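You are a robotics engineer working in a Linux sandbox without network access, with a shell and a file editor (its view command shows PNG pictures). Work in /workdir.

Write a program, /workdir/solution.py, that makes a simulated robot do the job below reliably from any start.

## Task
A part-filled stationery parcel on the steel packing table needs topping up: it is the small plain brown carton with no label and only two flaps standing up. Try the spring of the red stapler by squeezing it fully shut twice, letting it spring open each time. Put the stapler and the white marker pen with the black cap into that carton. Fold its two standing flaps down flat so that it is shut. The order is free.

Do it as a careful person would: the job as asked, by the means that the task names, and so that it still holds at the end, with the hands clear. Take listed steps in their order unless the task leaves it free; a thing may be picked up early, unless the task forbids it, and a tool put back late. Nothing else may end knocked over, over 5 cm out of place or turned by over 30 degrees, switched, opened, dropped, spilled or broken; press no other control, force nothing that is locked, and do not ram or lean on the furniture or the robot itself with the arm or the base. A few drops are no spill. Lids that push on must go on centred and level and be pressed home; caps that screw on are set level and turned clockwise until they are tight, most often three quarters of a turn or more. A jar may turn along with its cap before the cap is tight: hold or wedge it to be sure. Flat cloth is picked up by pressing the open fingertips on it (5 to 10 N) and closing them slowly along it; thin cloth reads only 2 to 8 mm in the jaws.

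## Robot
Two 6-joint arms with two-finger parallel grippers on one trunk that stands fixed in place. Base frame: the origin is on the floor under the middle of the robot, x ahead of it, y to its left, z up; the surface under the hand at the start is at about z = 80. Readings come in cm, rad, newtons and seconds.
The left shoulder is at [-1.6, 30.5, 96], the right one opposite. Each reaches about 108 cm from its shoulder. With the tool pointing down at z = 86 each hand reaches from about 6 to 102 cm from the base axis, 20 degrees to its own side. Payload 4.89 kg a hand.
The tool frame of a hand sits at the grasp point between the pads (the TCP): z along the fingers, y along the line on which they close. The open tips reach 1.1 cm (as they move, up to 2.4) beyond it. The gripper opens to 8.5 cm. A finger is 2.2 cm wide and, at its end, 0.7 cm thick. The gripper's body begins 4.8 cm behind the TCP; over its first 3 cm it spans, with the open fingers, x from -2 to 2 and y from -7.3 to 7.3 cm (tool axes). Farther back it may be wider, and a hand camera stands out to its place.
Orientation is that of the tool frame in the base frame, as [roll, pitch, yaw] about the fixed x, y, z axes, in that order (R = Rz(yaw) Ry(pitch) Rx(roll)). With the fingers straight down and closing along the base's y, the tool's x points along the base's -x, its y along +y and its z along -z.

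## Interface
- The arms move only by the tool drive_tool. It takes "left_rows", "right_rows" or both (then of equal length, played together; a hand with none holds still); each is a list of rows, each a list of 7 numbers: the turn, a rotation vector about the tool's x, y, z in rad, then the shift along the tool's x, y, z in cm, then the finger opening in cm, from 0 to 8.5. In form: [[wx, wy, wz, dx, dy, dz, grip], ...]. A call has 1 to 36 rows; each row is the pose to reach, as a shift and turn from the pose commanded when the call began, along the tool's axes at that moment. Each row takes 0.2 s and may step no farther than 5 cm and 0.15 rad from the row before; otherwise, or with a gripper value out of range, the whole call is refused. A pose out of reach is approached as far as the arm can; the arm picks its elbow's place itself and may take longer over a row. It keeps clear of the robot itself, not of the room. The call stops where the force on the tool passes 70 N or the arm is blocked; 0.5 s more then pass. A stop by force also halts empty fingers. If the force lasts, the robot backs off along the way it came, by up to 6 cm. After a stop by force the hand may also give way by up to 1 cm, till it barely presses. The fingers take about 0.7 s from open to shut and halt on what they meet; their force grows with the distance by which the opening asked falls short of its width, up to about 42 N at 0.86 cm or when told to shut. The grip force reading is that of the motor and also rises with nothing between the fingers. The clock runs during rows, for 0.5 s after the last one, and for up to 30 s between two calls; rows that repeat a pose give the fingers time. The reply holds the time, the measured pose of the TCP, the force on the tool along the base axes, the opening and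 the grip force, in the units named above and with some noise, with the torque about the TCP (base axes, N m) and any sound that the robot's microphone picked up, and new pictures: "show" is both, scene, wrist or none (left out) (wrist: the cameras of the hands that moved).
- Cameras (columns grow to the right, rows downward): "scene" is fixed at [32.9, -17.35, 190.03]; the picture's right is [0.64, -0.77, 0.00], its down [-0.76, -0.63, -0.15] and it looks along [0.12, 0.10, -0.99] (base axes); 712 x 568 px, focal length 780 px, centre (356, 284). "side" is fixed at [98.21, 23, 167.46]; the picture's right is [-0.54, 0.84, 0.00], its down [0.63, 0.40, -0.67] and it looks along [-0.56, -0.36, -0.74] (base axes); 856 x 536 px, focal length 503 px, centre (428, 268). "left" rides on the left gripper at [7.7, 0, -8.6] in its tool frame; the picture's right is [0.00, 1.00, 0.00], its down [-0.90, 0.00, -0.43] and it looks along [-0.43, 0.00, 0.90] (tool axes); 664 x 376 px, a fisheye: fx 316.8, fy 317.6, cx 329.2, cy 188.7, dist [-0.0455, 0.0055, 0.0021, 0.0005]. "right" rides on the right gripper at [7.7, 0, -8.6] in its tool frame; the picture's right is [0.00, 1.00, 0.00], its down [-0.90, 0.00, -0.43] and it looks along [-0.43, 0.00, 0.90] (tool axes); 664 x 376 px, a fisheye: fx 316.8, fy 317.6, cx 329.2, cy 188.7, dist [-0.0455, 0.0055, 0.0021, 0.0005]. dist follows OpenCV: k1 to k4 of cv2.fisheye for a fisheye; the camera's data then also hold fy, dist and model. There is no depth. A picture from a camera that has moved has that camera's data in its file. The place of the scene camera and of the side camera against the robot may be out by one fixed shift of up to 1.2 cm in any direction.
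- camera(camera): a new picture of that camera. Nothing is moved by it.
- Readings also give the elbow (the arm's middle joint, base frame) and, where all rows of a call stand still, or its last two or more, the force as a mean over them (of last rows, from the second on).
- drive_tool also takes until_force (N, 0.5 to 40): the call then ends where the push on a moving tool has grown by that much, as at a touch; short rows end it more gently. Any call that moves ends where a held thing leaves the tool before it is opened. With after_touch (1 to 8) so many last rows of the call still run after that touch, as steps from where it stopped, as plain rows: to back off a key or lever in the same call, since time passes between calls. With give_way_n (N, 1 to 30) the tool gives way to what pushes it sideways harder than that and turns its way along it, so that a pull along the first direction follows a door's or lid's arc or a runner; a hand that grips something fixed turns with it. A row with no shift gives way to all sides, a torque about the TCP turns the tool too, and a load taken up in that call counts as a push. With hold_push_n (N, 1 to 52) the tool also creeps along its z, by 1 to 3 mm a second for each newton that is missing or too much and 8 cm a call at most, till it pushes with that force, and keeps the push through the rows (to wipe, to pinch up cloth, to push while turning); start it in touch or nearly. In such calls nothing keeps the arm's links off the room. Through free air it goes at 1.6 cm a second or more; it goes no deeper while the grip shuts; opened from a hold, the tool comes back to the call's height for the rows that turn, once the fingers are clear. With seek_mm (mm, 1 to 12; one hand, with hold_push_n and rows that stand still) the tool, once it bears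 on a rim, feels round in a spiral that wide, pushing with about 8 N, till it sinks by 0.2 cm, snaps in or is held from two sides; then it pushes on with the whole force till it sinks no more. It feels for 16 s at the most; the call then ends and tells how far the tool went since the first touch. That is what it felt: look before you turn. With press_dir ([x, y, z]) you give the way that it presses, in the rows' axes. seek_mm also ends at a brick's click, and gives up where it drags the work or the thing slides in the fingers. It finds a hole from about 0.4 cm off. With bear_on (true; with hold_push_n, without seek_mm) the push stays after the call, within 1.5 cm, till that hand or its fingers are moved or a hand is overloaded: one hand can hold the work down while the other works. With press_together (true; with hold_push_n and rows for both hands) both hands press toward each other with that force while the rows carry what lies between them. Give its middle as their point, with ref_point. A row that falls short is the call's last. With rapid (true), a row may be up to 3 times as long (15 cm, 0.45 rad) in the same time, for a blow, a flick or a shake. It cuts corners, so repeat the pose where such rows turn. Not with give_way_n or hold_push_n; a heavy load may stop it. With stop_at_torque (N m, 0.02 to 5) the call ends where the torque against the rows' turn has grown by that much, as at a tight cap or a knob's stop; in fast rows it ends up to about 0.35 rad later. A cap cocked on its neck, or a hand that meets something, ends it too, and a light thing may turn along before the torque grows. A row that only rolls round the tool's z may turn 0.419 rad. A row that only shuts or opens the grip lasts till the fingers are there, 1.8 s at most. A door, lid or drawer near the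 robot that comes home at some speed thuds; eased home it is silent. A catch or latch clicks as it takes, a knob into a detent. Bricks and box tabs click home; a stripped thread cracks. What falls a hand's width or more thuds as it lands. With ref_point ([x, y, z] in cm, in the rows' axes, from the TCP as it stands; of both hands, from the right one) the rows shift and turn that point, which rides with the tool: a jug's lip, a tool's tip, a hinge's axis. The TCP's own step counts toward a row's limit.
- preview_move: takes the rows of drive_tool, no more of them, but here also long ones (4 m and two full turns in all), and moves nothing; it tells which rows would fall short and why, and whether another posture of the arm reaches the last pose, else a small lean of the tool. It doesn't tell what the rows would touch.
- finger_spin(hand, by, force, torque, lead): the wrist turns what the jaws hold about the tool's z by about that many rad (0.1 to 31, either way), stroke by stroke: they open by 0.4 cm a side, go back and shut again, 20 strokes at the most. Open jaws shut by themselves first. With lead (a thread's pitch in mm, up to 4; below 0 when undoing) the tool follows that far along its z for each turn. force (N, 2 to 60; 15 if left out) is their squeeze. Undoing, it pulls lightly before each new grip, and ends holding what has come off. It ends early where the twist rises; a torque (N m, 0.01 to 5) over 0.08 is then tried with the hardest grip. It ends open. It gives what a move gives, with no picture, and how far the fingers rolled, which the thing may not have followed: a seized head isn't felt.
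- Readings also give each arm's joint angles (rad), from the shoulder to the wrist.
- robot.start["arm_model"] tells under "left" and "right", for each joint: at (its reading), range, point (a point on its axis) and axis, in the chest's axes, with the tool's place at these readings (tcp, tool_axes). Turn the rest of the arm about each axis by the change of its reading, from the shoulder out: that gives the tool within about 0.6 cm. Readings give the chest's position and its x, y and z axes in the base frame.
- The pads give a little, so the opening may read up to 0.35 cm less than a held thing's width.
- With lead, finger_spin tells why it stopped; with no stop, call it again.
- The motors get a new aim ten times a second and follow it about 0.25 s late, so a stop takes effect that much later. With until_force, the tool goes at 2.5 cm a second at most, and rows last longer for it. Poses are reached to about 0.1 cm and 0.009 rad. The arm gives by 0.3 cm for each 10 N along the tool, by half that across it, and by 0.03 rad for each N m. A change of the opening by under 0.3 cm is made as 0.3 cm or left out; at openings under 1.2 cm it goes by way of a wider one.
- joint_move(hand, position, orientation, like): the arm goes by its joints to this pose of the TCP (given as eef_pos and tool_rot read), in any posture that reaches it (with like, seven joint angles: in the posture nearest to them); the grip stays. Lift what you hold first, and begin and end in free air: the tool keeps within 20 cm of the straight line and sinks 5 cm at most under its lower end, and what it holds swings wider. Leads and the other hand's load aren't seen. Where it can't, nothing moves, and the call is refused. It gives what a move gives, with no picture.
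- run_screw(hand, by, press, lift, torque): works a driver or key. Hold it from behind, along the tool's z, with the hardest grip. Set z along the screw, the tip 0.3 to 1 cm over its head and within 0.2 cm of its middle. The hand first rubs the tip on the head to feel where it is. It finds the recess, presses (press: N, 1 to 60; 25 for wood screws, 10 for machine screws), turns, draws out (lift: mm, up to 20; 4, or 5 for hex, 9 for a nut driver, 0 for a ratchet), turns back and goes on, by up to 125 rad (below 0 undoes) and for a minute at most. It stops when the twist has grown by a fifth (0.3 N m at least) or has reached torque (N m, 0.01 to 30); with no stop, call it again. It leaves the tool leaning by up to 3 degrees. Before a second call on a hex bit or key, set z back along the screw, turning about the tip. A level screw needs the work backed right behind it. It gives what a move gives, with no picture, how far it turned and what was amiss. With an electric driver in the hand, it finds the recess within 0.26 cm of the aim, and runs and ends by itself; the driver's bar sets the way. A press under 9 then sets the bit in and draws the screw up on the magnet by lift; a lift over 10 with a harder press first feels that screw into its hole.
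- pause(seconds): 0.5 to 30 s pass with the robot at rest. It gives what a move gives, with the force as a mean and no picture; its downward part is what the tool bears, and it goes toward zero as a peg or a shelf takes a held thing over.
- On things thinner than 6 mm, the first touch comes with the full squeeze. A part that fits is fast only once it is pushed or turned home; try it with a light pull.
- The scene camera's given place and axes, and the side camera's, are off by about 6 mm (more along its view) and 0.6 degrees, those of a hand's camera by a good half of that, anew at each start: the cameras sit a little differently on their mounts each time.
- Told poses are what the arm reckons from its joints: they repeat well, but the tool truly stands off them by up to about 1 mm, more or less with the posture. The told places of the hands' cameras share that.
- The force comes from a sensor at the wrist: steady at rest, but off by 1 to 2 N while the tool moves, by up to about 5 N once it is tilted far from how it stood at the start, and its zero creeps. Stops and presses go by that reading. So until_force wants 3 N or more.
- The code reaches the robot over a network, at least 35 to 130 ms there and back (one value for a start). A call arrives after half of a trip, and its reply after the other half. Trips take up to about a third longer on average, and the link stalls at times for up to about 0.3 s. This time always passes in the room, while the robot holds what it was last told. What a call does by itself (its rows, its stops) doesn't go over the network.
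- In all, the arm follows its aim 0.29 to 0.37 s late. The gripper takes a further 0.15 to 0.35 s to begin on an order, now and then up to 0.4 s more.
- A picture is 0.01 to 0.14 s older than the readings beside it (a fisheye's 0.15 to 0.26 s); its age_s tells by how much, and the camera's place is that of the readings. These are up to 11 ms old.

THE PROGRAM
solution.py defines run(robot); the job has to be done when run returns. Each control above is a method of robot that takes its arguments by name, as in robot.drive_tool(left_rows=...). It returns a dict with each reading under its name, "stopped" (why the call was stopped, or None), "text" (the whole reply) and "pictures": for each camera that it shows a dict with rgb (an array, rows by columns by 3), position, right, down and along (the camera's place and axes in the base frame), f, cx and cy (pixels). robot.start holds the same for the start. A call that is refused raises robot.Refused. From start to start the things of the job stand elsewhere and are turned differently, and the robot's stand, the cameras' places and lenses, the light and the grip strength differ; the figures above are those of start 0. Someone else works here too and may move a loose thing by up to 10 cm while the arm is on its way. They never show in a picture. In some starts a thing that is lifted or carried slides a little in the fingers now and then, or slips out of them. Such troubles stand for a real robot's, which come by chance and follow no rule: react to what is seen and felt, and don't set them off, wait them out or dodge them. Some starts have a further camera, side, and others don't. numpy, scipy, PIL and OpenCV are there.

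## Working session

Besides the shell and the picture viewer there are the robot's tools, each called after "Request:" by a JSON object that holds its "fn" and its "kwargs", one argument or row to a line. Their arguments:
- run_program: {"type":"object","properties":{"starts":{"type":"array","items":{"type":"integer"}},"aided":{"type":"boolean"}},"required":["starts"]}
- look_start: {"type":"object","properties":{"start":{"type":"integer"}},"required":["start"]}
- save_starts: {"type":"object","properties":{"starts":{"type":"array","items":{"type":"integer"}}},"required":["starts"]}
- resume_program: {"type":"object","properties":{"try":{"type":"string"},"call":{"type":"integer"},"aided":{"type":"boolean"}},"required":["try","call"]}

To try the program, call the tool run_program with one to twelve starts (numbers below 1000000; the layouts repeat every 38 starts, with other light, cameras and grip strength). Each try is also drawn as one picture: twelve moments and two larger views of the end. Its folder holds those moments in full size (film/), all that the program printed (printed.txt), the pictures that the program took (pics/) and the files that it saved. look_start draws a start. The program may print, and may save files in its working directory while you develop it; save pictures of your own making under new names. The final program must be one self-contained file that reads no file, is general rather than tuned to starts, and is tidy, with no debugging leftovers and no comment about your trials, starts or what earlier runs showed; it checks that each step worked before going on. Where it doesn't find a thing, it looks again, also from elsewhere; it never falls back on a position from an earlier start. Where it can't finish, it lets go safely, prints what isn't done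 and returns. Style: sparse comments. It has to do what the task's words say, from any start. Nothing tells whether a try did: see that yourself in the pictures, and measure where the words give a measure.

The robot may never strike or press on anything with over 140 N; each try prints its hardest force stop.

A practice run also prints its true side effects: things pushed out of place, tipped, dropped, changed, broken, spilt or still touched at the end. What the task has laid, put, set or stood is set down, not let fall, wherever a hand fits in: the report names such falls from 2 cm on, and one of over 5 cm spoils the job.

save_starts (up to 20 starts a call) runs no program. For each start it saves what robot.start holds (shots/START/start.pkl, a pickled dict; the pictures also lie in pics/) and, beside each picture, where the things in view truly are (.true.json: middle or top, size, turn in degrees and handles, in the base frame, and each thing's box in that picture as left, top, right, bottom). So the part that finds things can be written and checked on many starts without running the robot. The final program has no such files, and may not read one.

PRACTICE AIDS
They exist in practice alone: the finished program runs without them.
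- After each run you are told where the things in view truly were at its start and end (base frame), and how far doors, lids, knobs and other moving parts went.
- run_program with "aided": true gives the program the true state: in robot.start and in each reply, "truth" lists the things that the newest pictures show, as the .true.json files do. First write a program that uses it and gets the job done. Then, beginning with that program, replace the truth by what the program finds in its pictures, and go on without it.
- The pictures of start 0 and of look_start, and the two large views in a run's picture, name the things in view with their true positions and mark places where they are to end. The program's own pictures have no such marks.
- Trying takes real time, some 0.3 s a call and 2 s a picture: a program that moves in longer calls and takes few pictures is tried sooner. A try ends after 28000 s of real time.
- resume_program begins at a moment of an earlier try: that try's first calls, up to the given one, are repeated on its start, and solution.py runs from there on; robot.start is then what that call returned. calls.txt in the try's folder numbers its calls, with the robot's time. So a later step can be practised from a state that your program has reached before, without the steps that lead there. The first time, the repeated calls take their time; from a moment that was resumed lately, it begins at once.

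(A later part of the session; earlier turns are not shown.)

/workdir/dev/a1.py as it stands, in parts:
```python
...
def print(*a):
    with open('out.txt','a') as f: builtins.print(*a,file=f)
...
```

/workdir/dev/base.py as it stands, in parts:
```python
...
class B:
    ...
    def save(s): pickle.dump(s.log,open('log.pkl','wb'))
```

View /tmp/m400.png

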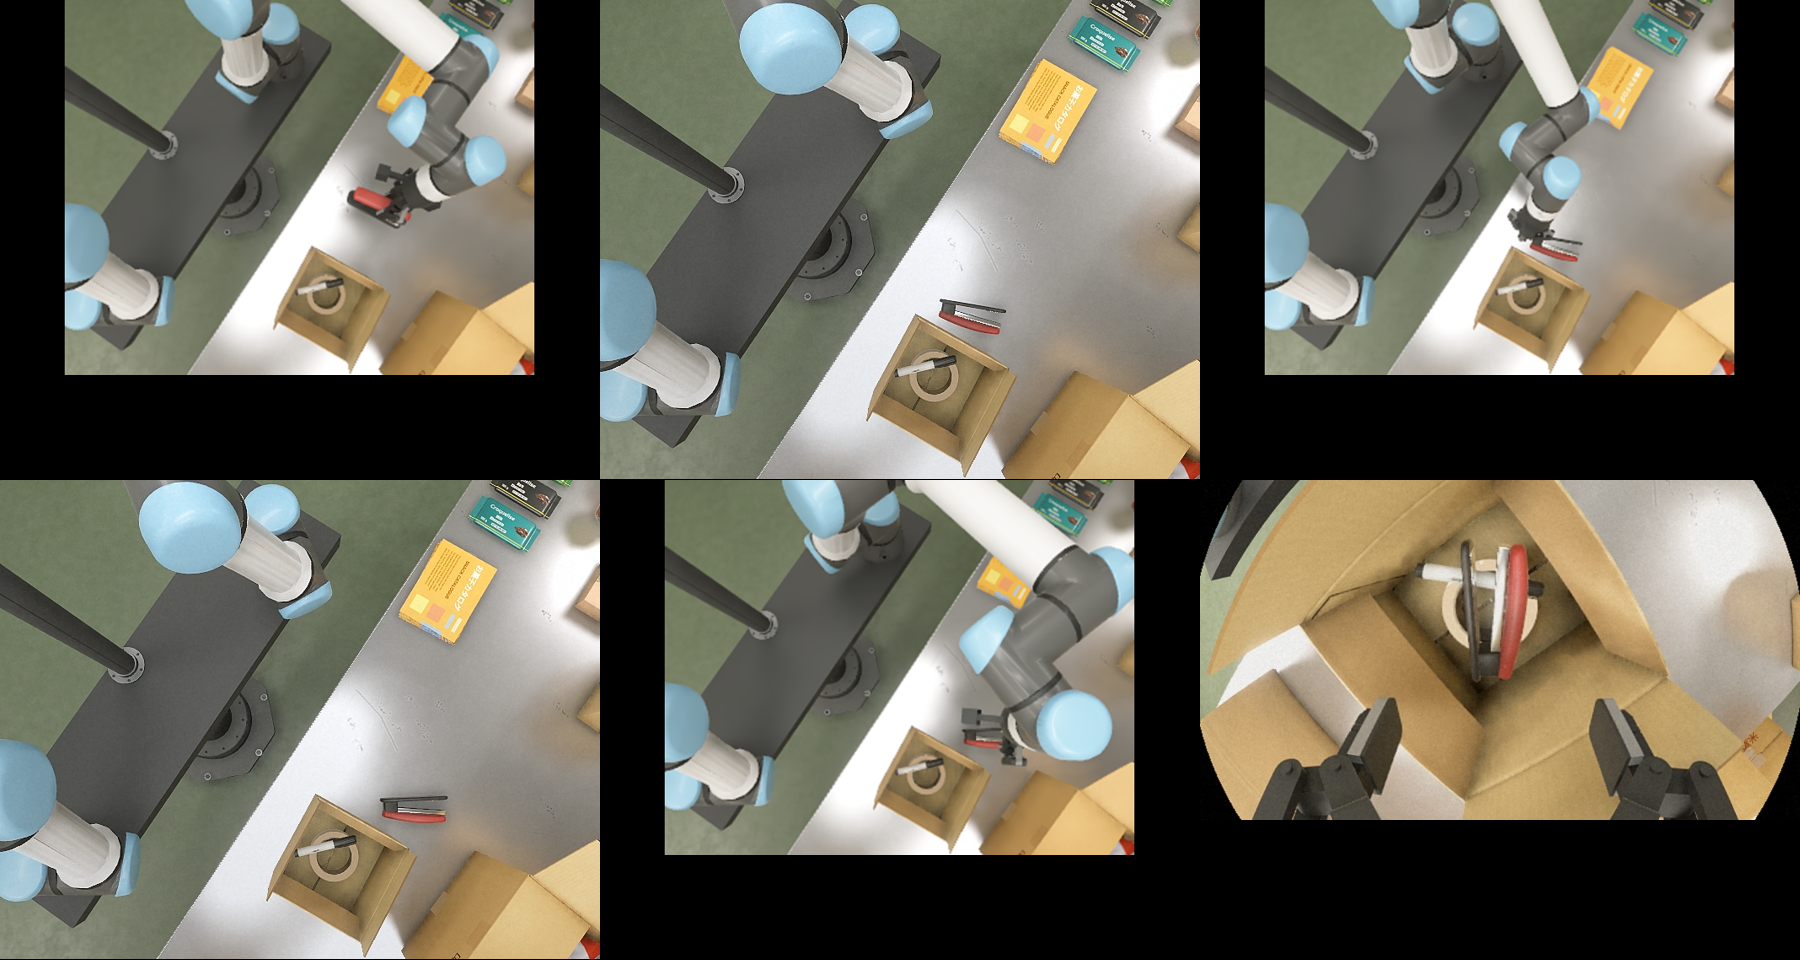

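```bash
cd /workdir/runs; for d in 033_start4*; do echo $d $(ls $d/pics/*_scene.png | xargs -n1 basename | tr '\n' ' ') pauses $(grep -c pause $d/calls.txt); done
python3 - <<'E'
from PIL import Image, ImageDraw
import glob
rows=[]
for d in sorted(glob.glob('033_start4*')):
    fs=sorted(glob.glob(d+'/pics/*_scene.png'))
    if len(fs)>2 and not d.endswith('400'): rows.append((d,fs))
W,H=356,284
n=max(len(f) for _,f in rows)
m=Image.new('RGB',(n*W,len(rows)*H))
for r,(d,fs) in enumerate(rows):
    for c,f in enumerate(fs):
        im=Image.open(f).convert('RGB').resize((W,H)); ImageDraw.Draw(im).text((4,4),d[-3:]+' '+f[-13:],fill=(255,0,0)); m.paste(im,(c*W,r*H))
m.save('/tmp/m.png'); print(m.size)
E
```

```text
033_start400 000_scene.png 004_scene.png 089_scene.png 106_scene.png pauses 5
033_start401 000_scene.png 004_scene.png 109_scene.png pauses 4
033_start402 000_scene.png 004_scene.png 065_scene.png pauses 4
033_start403 000_scene.png 004_scene.png 070_scene.png pauses 4
033_start404 000_scene.png 004_scene.png pauses 4
033_start405 000_scene.png 004_scene.png 040_scene.png pauses 4
033_start406 000_scene.png 004_scene.png pauses 4
033_start407 000_scene.png 004_scene.png pauses 4
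033_start408 000_scene.png 004_scene.png pauses 4
033_start409 000_scene.png 005_scene.png pauses 4
033_start410 000_scene.png 004_scene.png pauses 4
033_start411 000_scene.png 005_scene.png 072_scene.png pauses 4
(1068, 1420)
```

View /tmp/m.png

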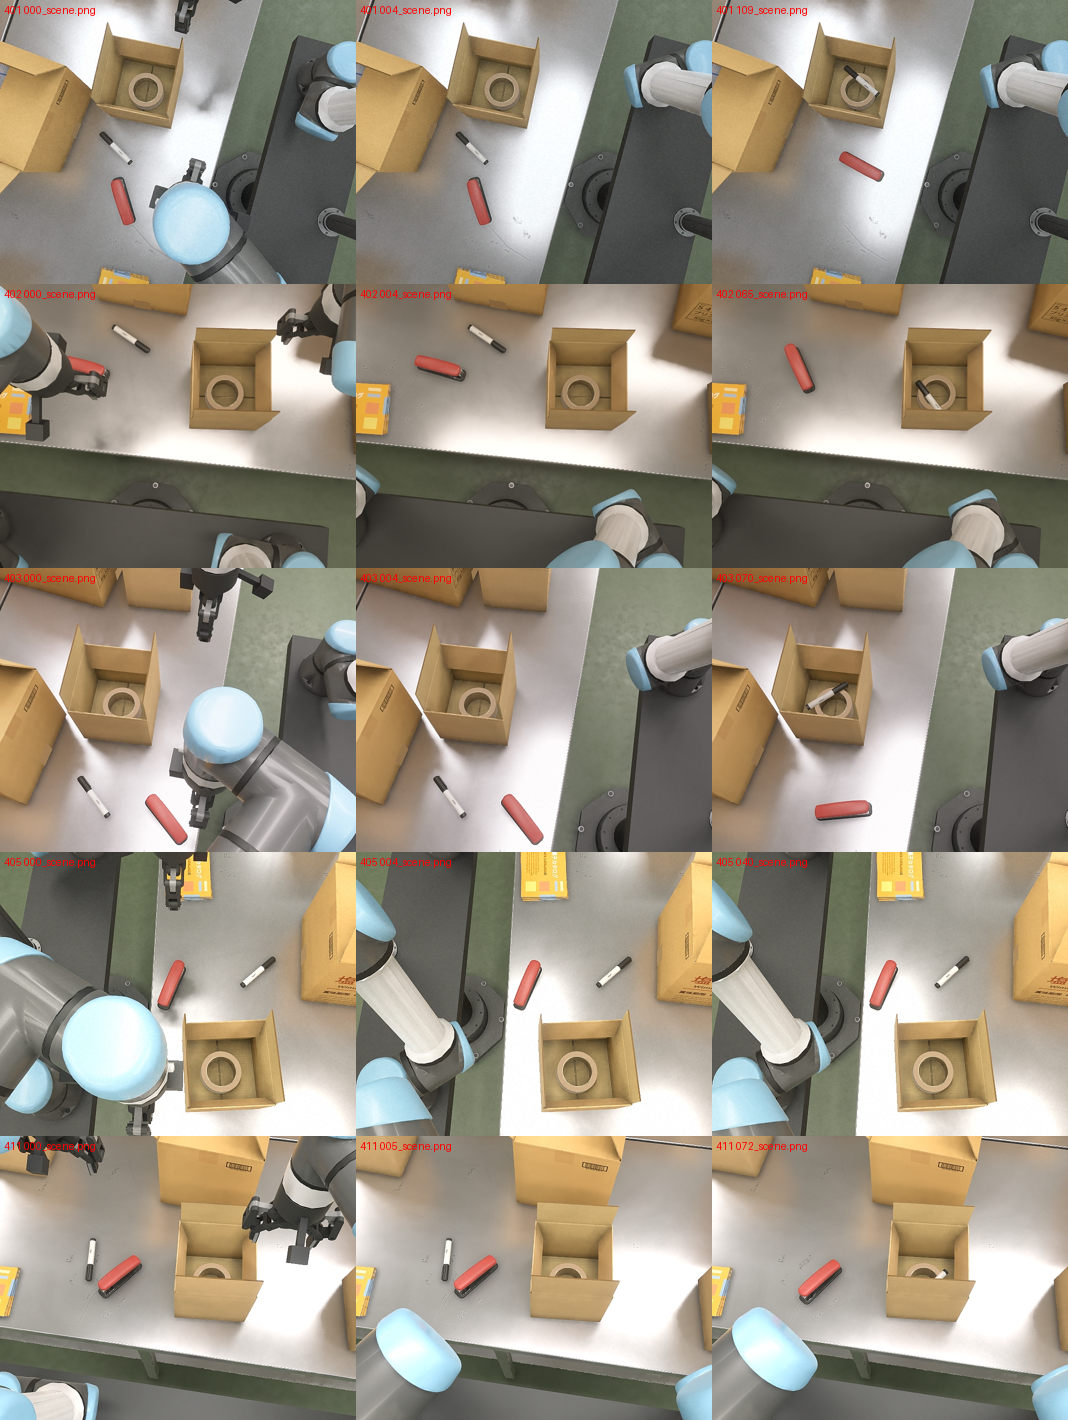

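```bash
cd /workdir/runs; for s in 401 402 403 405 411; do echo == $s; awk '{printf "%s:%s%s ", $1, $2, ($4=="drive_tool"?"":substr($4,1,1))}' 033_start$s/calls.txt | cut -c1-900; echo; ls 033_start$s/pics/*.png | xargs -n1 basename | sed 's/.png//' | tr '\n' ' '; echo; ls 033_start$s/film | tr '\n' ' '; echo; done; sed -n '/def try_spring/,/def meet/p' ../solution.py
```

```text
== 401
1:5.0 2:9.3 3:9.4c 4:9.6c 5:13.9 6:17.4 7:17.4c 8:21.8 9:25.5 10:25.6c 11:30.4 12:30.5c 13:35.6 14:39.5 15:39.6c 16:45.8 17:49.5 18:53.0 19:56.3 20:56.4c 21:60.2 22:63.9 23:63.9c 24:98.0 25:98.0c 26:102.0 27:102.0c 28:105.4 29:107.7 30:110.4 31:116.5 32:116.6c 33:123.4 34:126.9 35:129.2 36:134.1 37:136.6 38:136.7c 39:148.3 40:152.0 41:156.9 42:160.8 43:160.8c 44:165.1 45:165.1c 46:168.5 47:171.4 48:174.1 49:176.8 50:185.7 51:185.7c 52:191.0 53:194.9 54:198.4 55:201.7 56:201.8c 57:206.5 58:210.2 59:210.3c 60:229.0 61:229.1c 62:233.2 63:233.3c 64:236.6 65:239.1 66:241.8 67:252.7 68:258.8 69:264.2 70:265.8 71:268.4 72:269.5p 73:271.9 74:273.0p 75:275.5 76:278.0 77:279.1p 78:281.4 79:282.4p 80:284.9 81:286.4 82:289.5 83:295.7 84:299.5 85:304.6 86:304.7c 87:304.9c 88:310.1 89:310.1c 90:314.0 91:317.7 92:317.8c 93:335.9 94:339.4 95:344.7 96:344.7c 97:348.7 98:348.7c 99:351.9 100:354.4 101:357.

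000_left 000_right 000_scene 000_side 004_scene 005_side 009_right 013_right 015_right 019_right 026_left 030_left 033_left 035_left 042_left 050_left 057_right 059_right 067_right 073_left 077_left 080_left 082_left 109_scene 110_side 112_right 115_right 120_left 122_left 128_left 135_left 149_right 152_right 
00_0s.png 01_17s.png 02_46s.png 03_98s.png 04_123s.png 05_157s.png 06_186s.png 07_229s.png 08_273s.png 09_336s.png 10_398s.png 11_448s.png 
== 402
1:4.7 2:9.1 3:9.1c 4:9.3c 5:13.6 6:16.9 7:16.9c 8:21.6 9:25.3 10:25.4c 11:30.5 12:36.0 13:36.1c 14:41.3 15:45.4 16:45.5c 17:50.8 18:50.9c 19:55.5 20:59.2 21:59.3c 22:91.1 23:91.2c 24:95.1 25:95.2c 26:98.5 27:101.0 28:103.8 29:109.5 30:114.2 31:114.3c 32:121.1 33:124.4 34:126.7 35:131.4 36:133.9 37:133.9c 38:145.7 39:145.8c 40:149.9 41:150.0c 42:153.1 43:155.6 44:158.4 45:168.0 46:170.7 47:175.7 48:175.8c 49:176.0c 50:180.2 51:180.3c 52:184.2 53:187.9 54:188.0c 55:206.5 56:209.8 57:209.8c 58:213.8 59:214.1c 60:217.5 61:220.0 62:222.7 63:232.2 64:235.7 65:240.2 66:243.7 67:249.0 68:250.5 69:253.2 70:254.3p 71:256.6 72:257.6p 73:260.6 74:263.5 75:264.5p 76:267.7 77:268.8p 78:272.0 79:273.1 80:276.5 81:281.0 82:284.5 83:289.5 84:293.2 85:293.2c 86:300.0 87:302.7 88:305.0 89:309.7 90:312.0 91:312.1c 92:316.4 93:319.9 94:325.1 95:333.4 96:336.2 97:339.3 98:341.8 99:350.0 100:353.1 101:356.2 10

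000_left 000_right 000_scene 000_side 004_scene 005_side 009_right 013_right 018_left 022_left 025_left 029_left 032_left 034_left 043_left 051_left 054_left 056_left 065_scene 066_side 068_left 072_left 076_left 078_left 109_left 116_left 131_right 134_right 
00_0s.png 01_17s.png 02_36s.png 03_59s.png 04_104s.png 05_131s.png 06_156s.png 07_188s.png 08_232s.png 09_281s.png 10_333s.png 11_375s.png 
== 403
1:4.6 2:8.8 3:8.9c 4:9.0c 5:13.4 6:16.9 7:16.9c 8:21.5 9:25.2 10:25.2c 11:31.3 12:34.9 13:38.1 14:38.1c 15:42.7 16:46.3 17:46.3c 18:50.3 19:50.4c 20:54.1 21:57.7 22:57.8c 23:93.0 24:98.0 25:98.1c 26:102.2 27:102.2c 28:105.5 29:108.0 30:110.6 31:115.2 32:118.7 33:118.7c 34:125.4 35:128.9 36:131.1 37:135.7 38:138.4 39:138.4c 40:150.4 41:154.0 42:157.9 43:161.7 44:161.7c 45:165.9 46:166.0c 47:169.1 48:171.5 49:174.1 50:183.9 51:186.6 52:192.2 53:192.2c 54:192.4c 55:197.2 56:197.2c 57:201.0 58:204.8 59:204.9c 60:223.6 61:223.6c 62:227.7 63:227.7c 64:231.1 65:233.3 66:235.9 67:246.0 68:251.6 69:256.9 70:258.3 71:260.9 72:262.0p 73:264.0 74:265.1p 75:267.5 76:270.4 77:271.4p 78:273.6 79:274.7p 80:276.9 81:278.3 82:281.4 83:287.0 84:292.3 85:296.4 86:296.4c 87:303.0 88:306.5 89:308.7 90:313.4 91:315.8 92:315.8c 93:320.4 94:323.8 95:329.6 96:337.7 97:340.7 98:343.8 99:346.0 100:354.2 101:356.9 1

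000_left 000_right 000_scene 000_side 004_scene 005_side 009_right 013_right 019_left 023_left 025_left 029_left 034_left 036_left 044_left 052_left 059_right 061_right 070_scene 071_side 073_left 077_left 080_left 082_left 110_left 117_left 131_right 134_right 
00_0s.png 01_17s.png 02_38s.png 03_54s.png 04_106s.png 05_136s.png 06_172s.png 07_205s.png 08_252s.png 09_281s.png 10_338s.png 11_379s.png 
== 405
1:5.7 2:9.6 3:9.7c 4:9.9c 5:14.5 6:14.6c 7:19.3 8:23.0 9:23.2c 10:28.6 11:28.7c 12:33.4 13:37.3 14:37.4c 15:42.7 16:42.9c 17:46.8 18:50.5 19:50.6c 20:84.3 21:88.0 22:93.7 23:98.4 24:98.5c 25:102.5 26:102.5c 27:104.9 28:110.5 29:115.0 30:115.1c 31:115.3c 32:122.4 33:122.5c 34:127.2 35:130.9 36:131.0c 37:141.4 38:144.9 39:148.8 40:152.8 41:152.9c 42:157.1 43:157.2c 44:160.7 45:163.2 46:165.9 47:171.8 48:176.1 49:176.2c 50:182.9 51:186.4 52:188.8 53:193.5 54:196.4 55:196.5c 56:208.1 57:212.0 58:218.7 59:218.8c 60:223.0 61:223.1c 62:226.6 63:229.1 64:231.8 65:240.8 66:246.2 67:251.7 68:253.2 69:255.9 70:257.0p 71:259.4 72:260.5p 73:263.5 74:266.2 75:267.3p 76:269.6 77:270.7p 78:273.5 79:274.7 80:278.0 81:283.3 82:289.0 83:293.1 84:293.2c 85:300.0 86:303.6 87:305.9 88:310.6 89:313.1 90:313.2c 91:317.6 92:321.1 93:329.5 94:332.5 95:335.6 96:337.9 97:346.2 98:349.2 99:352.4 100:356.1 101:356.2c

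000_left 000_right 000_scene 000_side 004_scene 005_side 007_right 011_right 014_right 018_right 021_right 025_right 032_left 035_left 040_scene 041_side 044_right 048_right 055_left 058_left 066_left 074_left 079_right 082_right 109_right 116_right 129_right 132_right 
00_0s.png 01_19s.png 02_43s.png 03_84s.png 04_110s.png 05_131s.png 06_157s.png 07_186s.png 08_223s.png 09_256s.png 10_306s.png 11_367s.png 
== 411
1:3.6 2:7.8 3:11.1 4:11.2c 5:11.5c 6:17.4 7:17.5c 8:22.2 9:26.0 10:26.1c 11:31.4 12:31.5c 13:35.4 14:39.1 15:39.2c 16:42.9 17:43.1c 18:47.0 19:50.8 20:50.9c 21:84.1 22:84.2c 23:88.4 24:88.5c 25:91.8 26:94.3 27:96.0 28:98.6 29:100.7 30:106.9 31:107.1c 32:111.3 33:111.5c 34:114.9 35:117.4 36:120.2 37:126.8 38:127.0c 39:134.0 40:137.6 41:139.9 42:144.7 43:147.3 44:147.4c 45:158.9 46:159.0c 47:163.4 48:163.5c 49:166.7 50:169.3 51:172.1 52:179.5 53:181.4 54:185.2 55:185.4c 56:185.6c 57:191.5 58:191.6c 59:195.5 60:199.2 61:199.4c 62:216.0 63:216.1c 64:220.1 65:220.2c 66:223.4 67:226.0 68:228.8 69:239.3 70:245.4 71:250.4 72:255.9 73:257.5 74:260.2 75:261.4p 76:263.8 77:264.9p 78:267.9 79:270.4 80:271.6p 81:274.1 82:275.2p 83:278.3 84:279.4 85:282.6 86:288.4 87:293.4 88:298.3 89:302.1 90:302.2c 91:309.1 92:312.6 93:315.0 94:319.7 95:322.3 96:322.4c 97:326.6 98:334.9 99:338.2 100:341.3 101:346.3 

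000_left 000_right 000_scene 000_side 005_scene 006_side 009_left 013_left 016_left 020_left 022_left 026_left 029_left 031_left 041_left 043_left 050_left 058_left 061_left 063_left 072_scene 073_side 075_left 079_left 082_left 084_left 114_left 121_left 135_right 138_right 
00_0s.png 01_17s.png 02_39s.png 03_92s.png 04_115s.png 05_145s.png 06_169s.png 07_195s.png 08_245s.png 09_293s.png 10_346s.png 11_390s.png 
    def try_spring(self, hand):
        """See to the squeezes that the held stapler still needs; False if it is on the table again instead."""
        thing, _ = self.held[hand]
        if self.squeezes < 2 and not thing.on_side:
            self.meet(hand)
        if not self.holding(hand):
            self.lost(hand)
        elif self.squeezes < 2:
            self.mishaps[hand] += 1
            self.trace(thing, self.put_back(hand))
        return self.held[hand] is not None

    def meet(self, hand):
```

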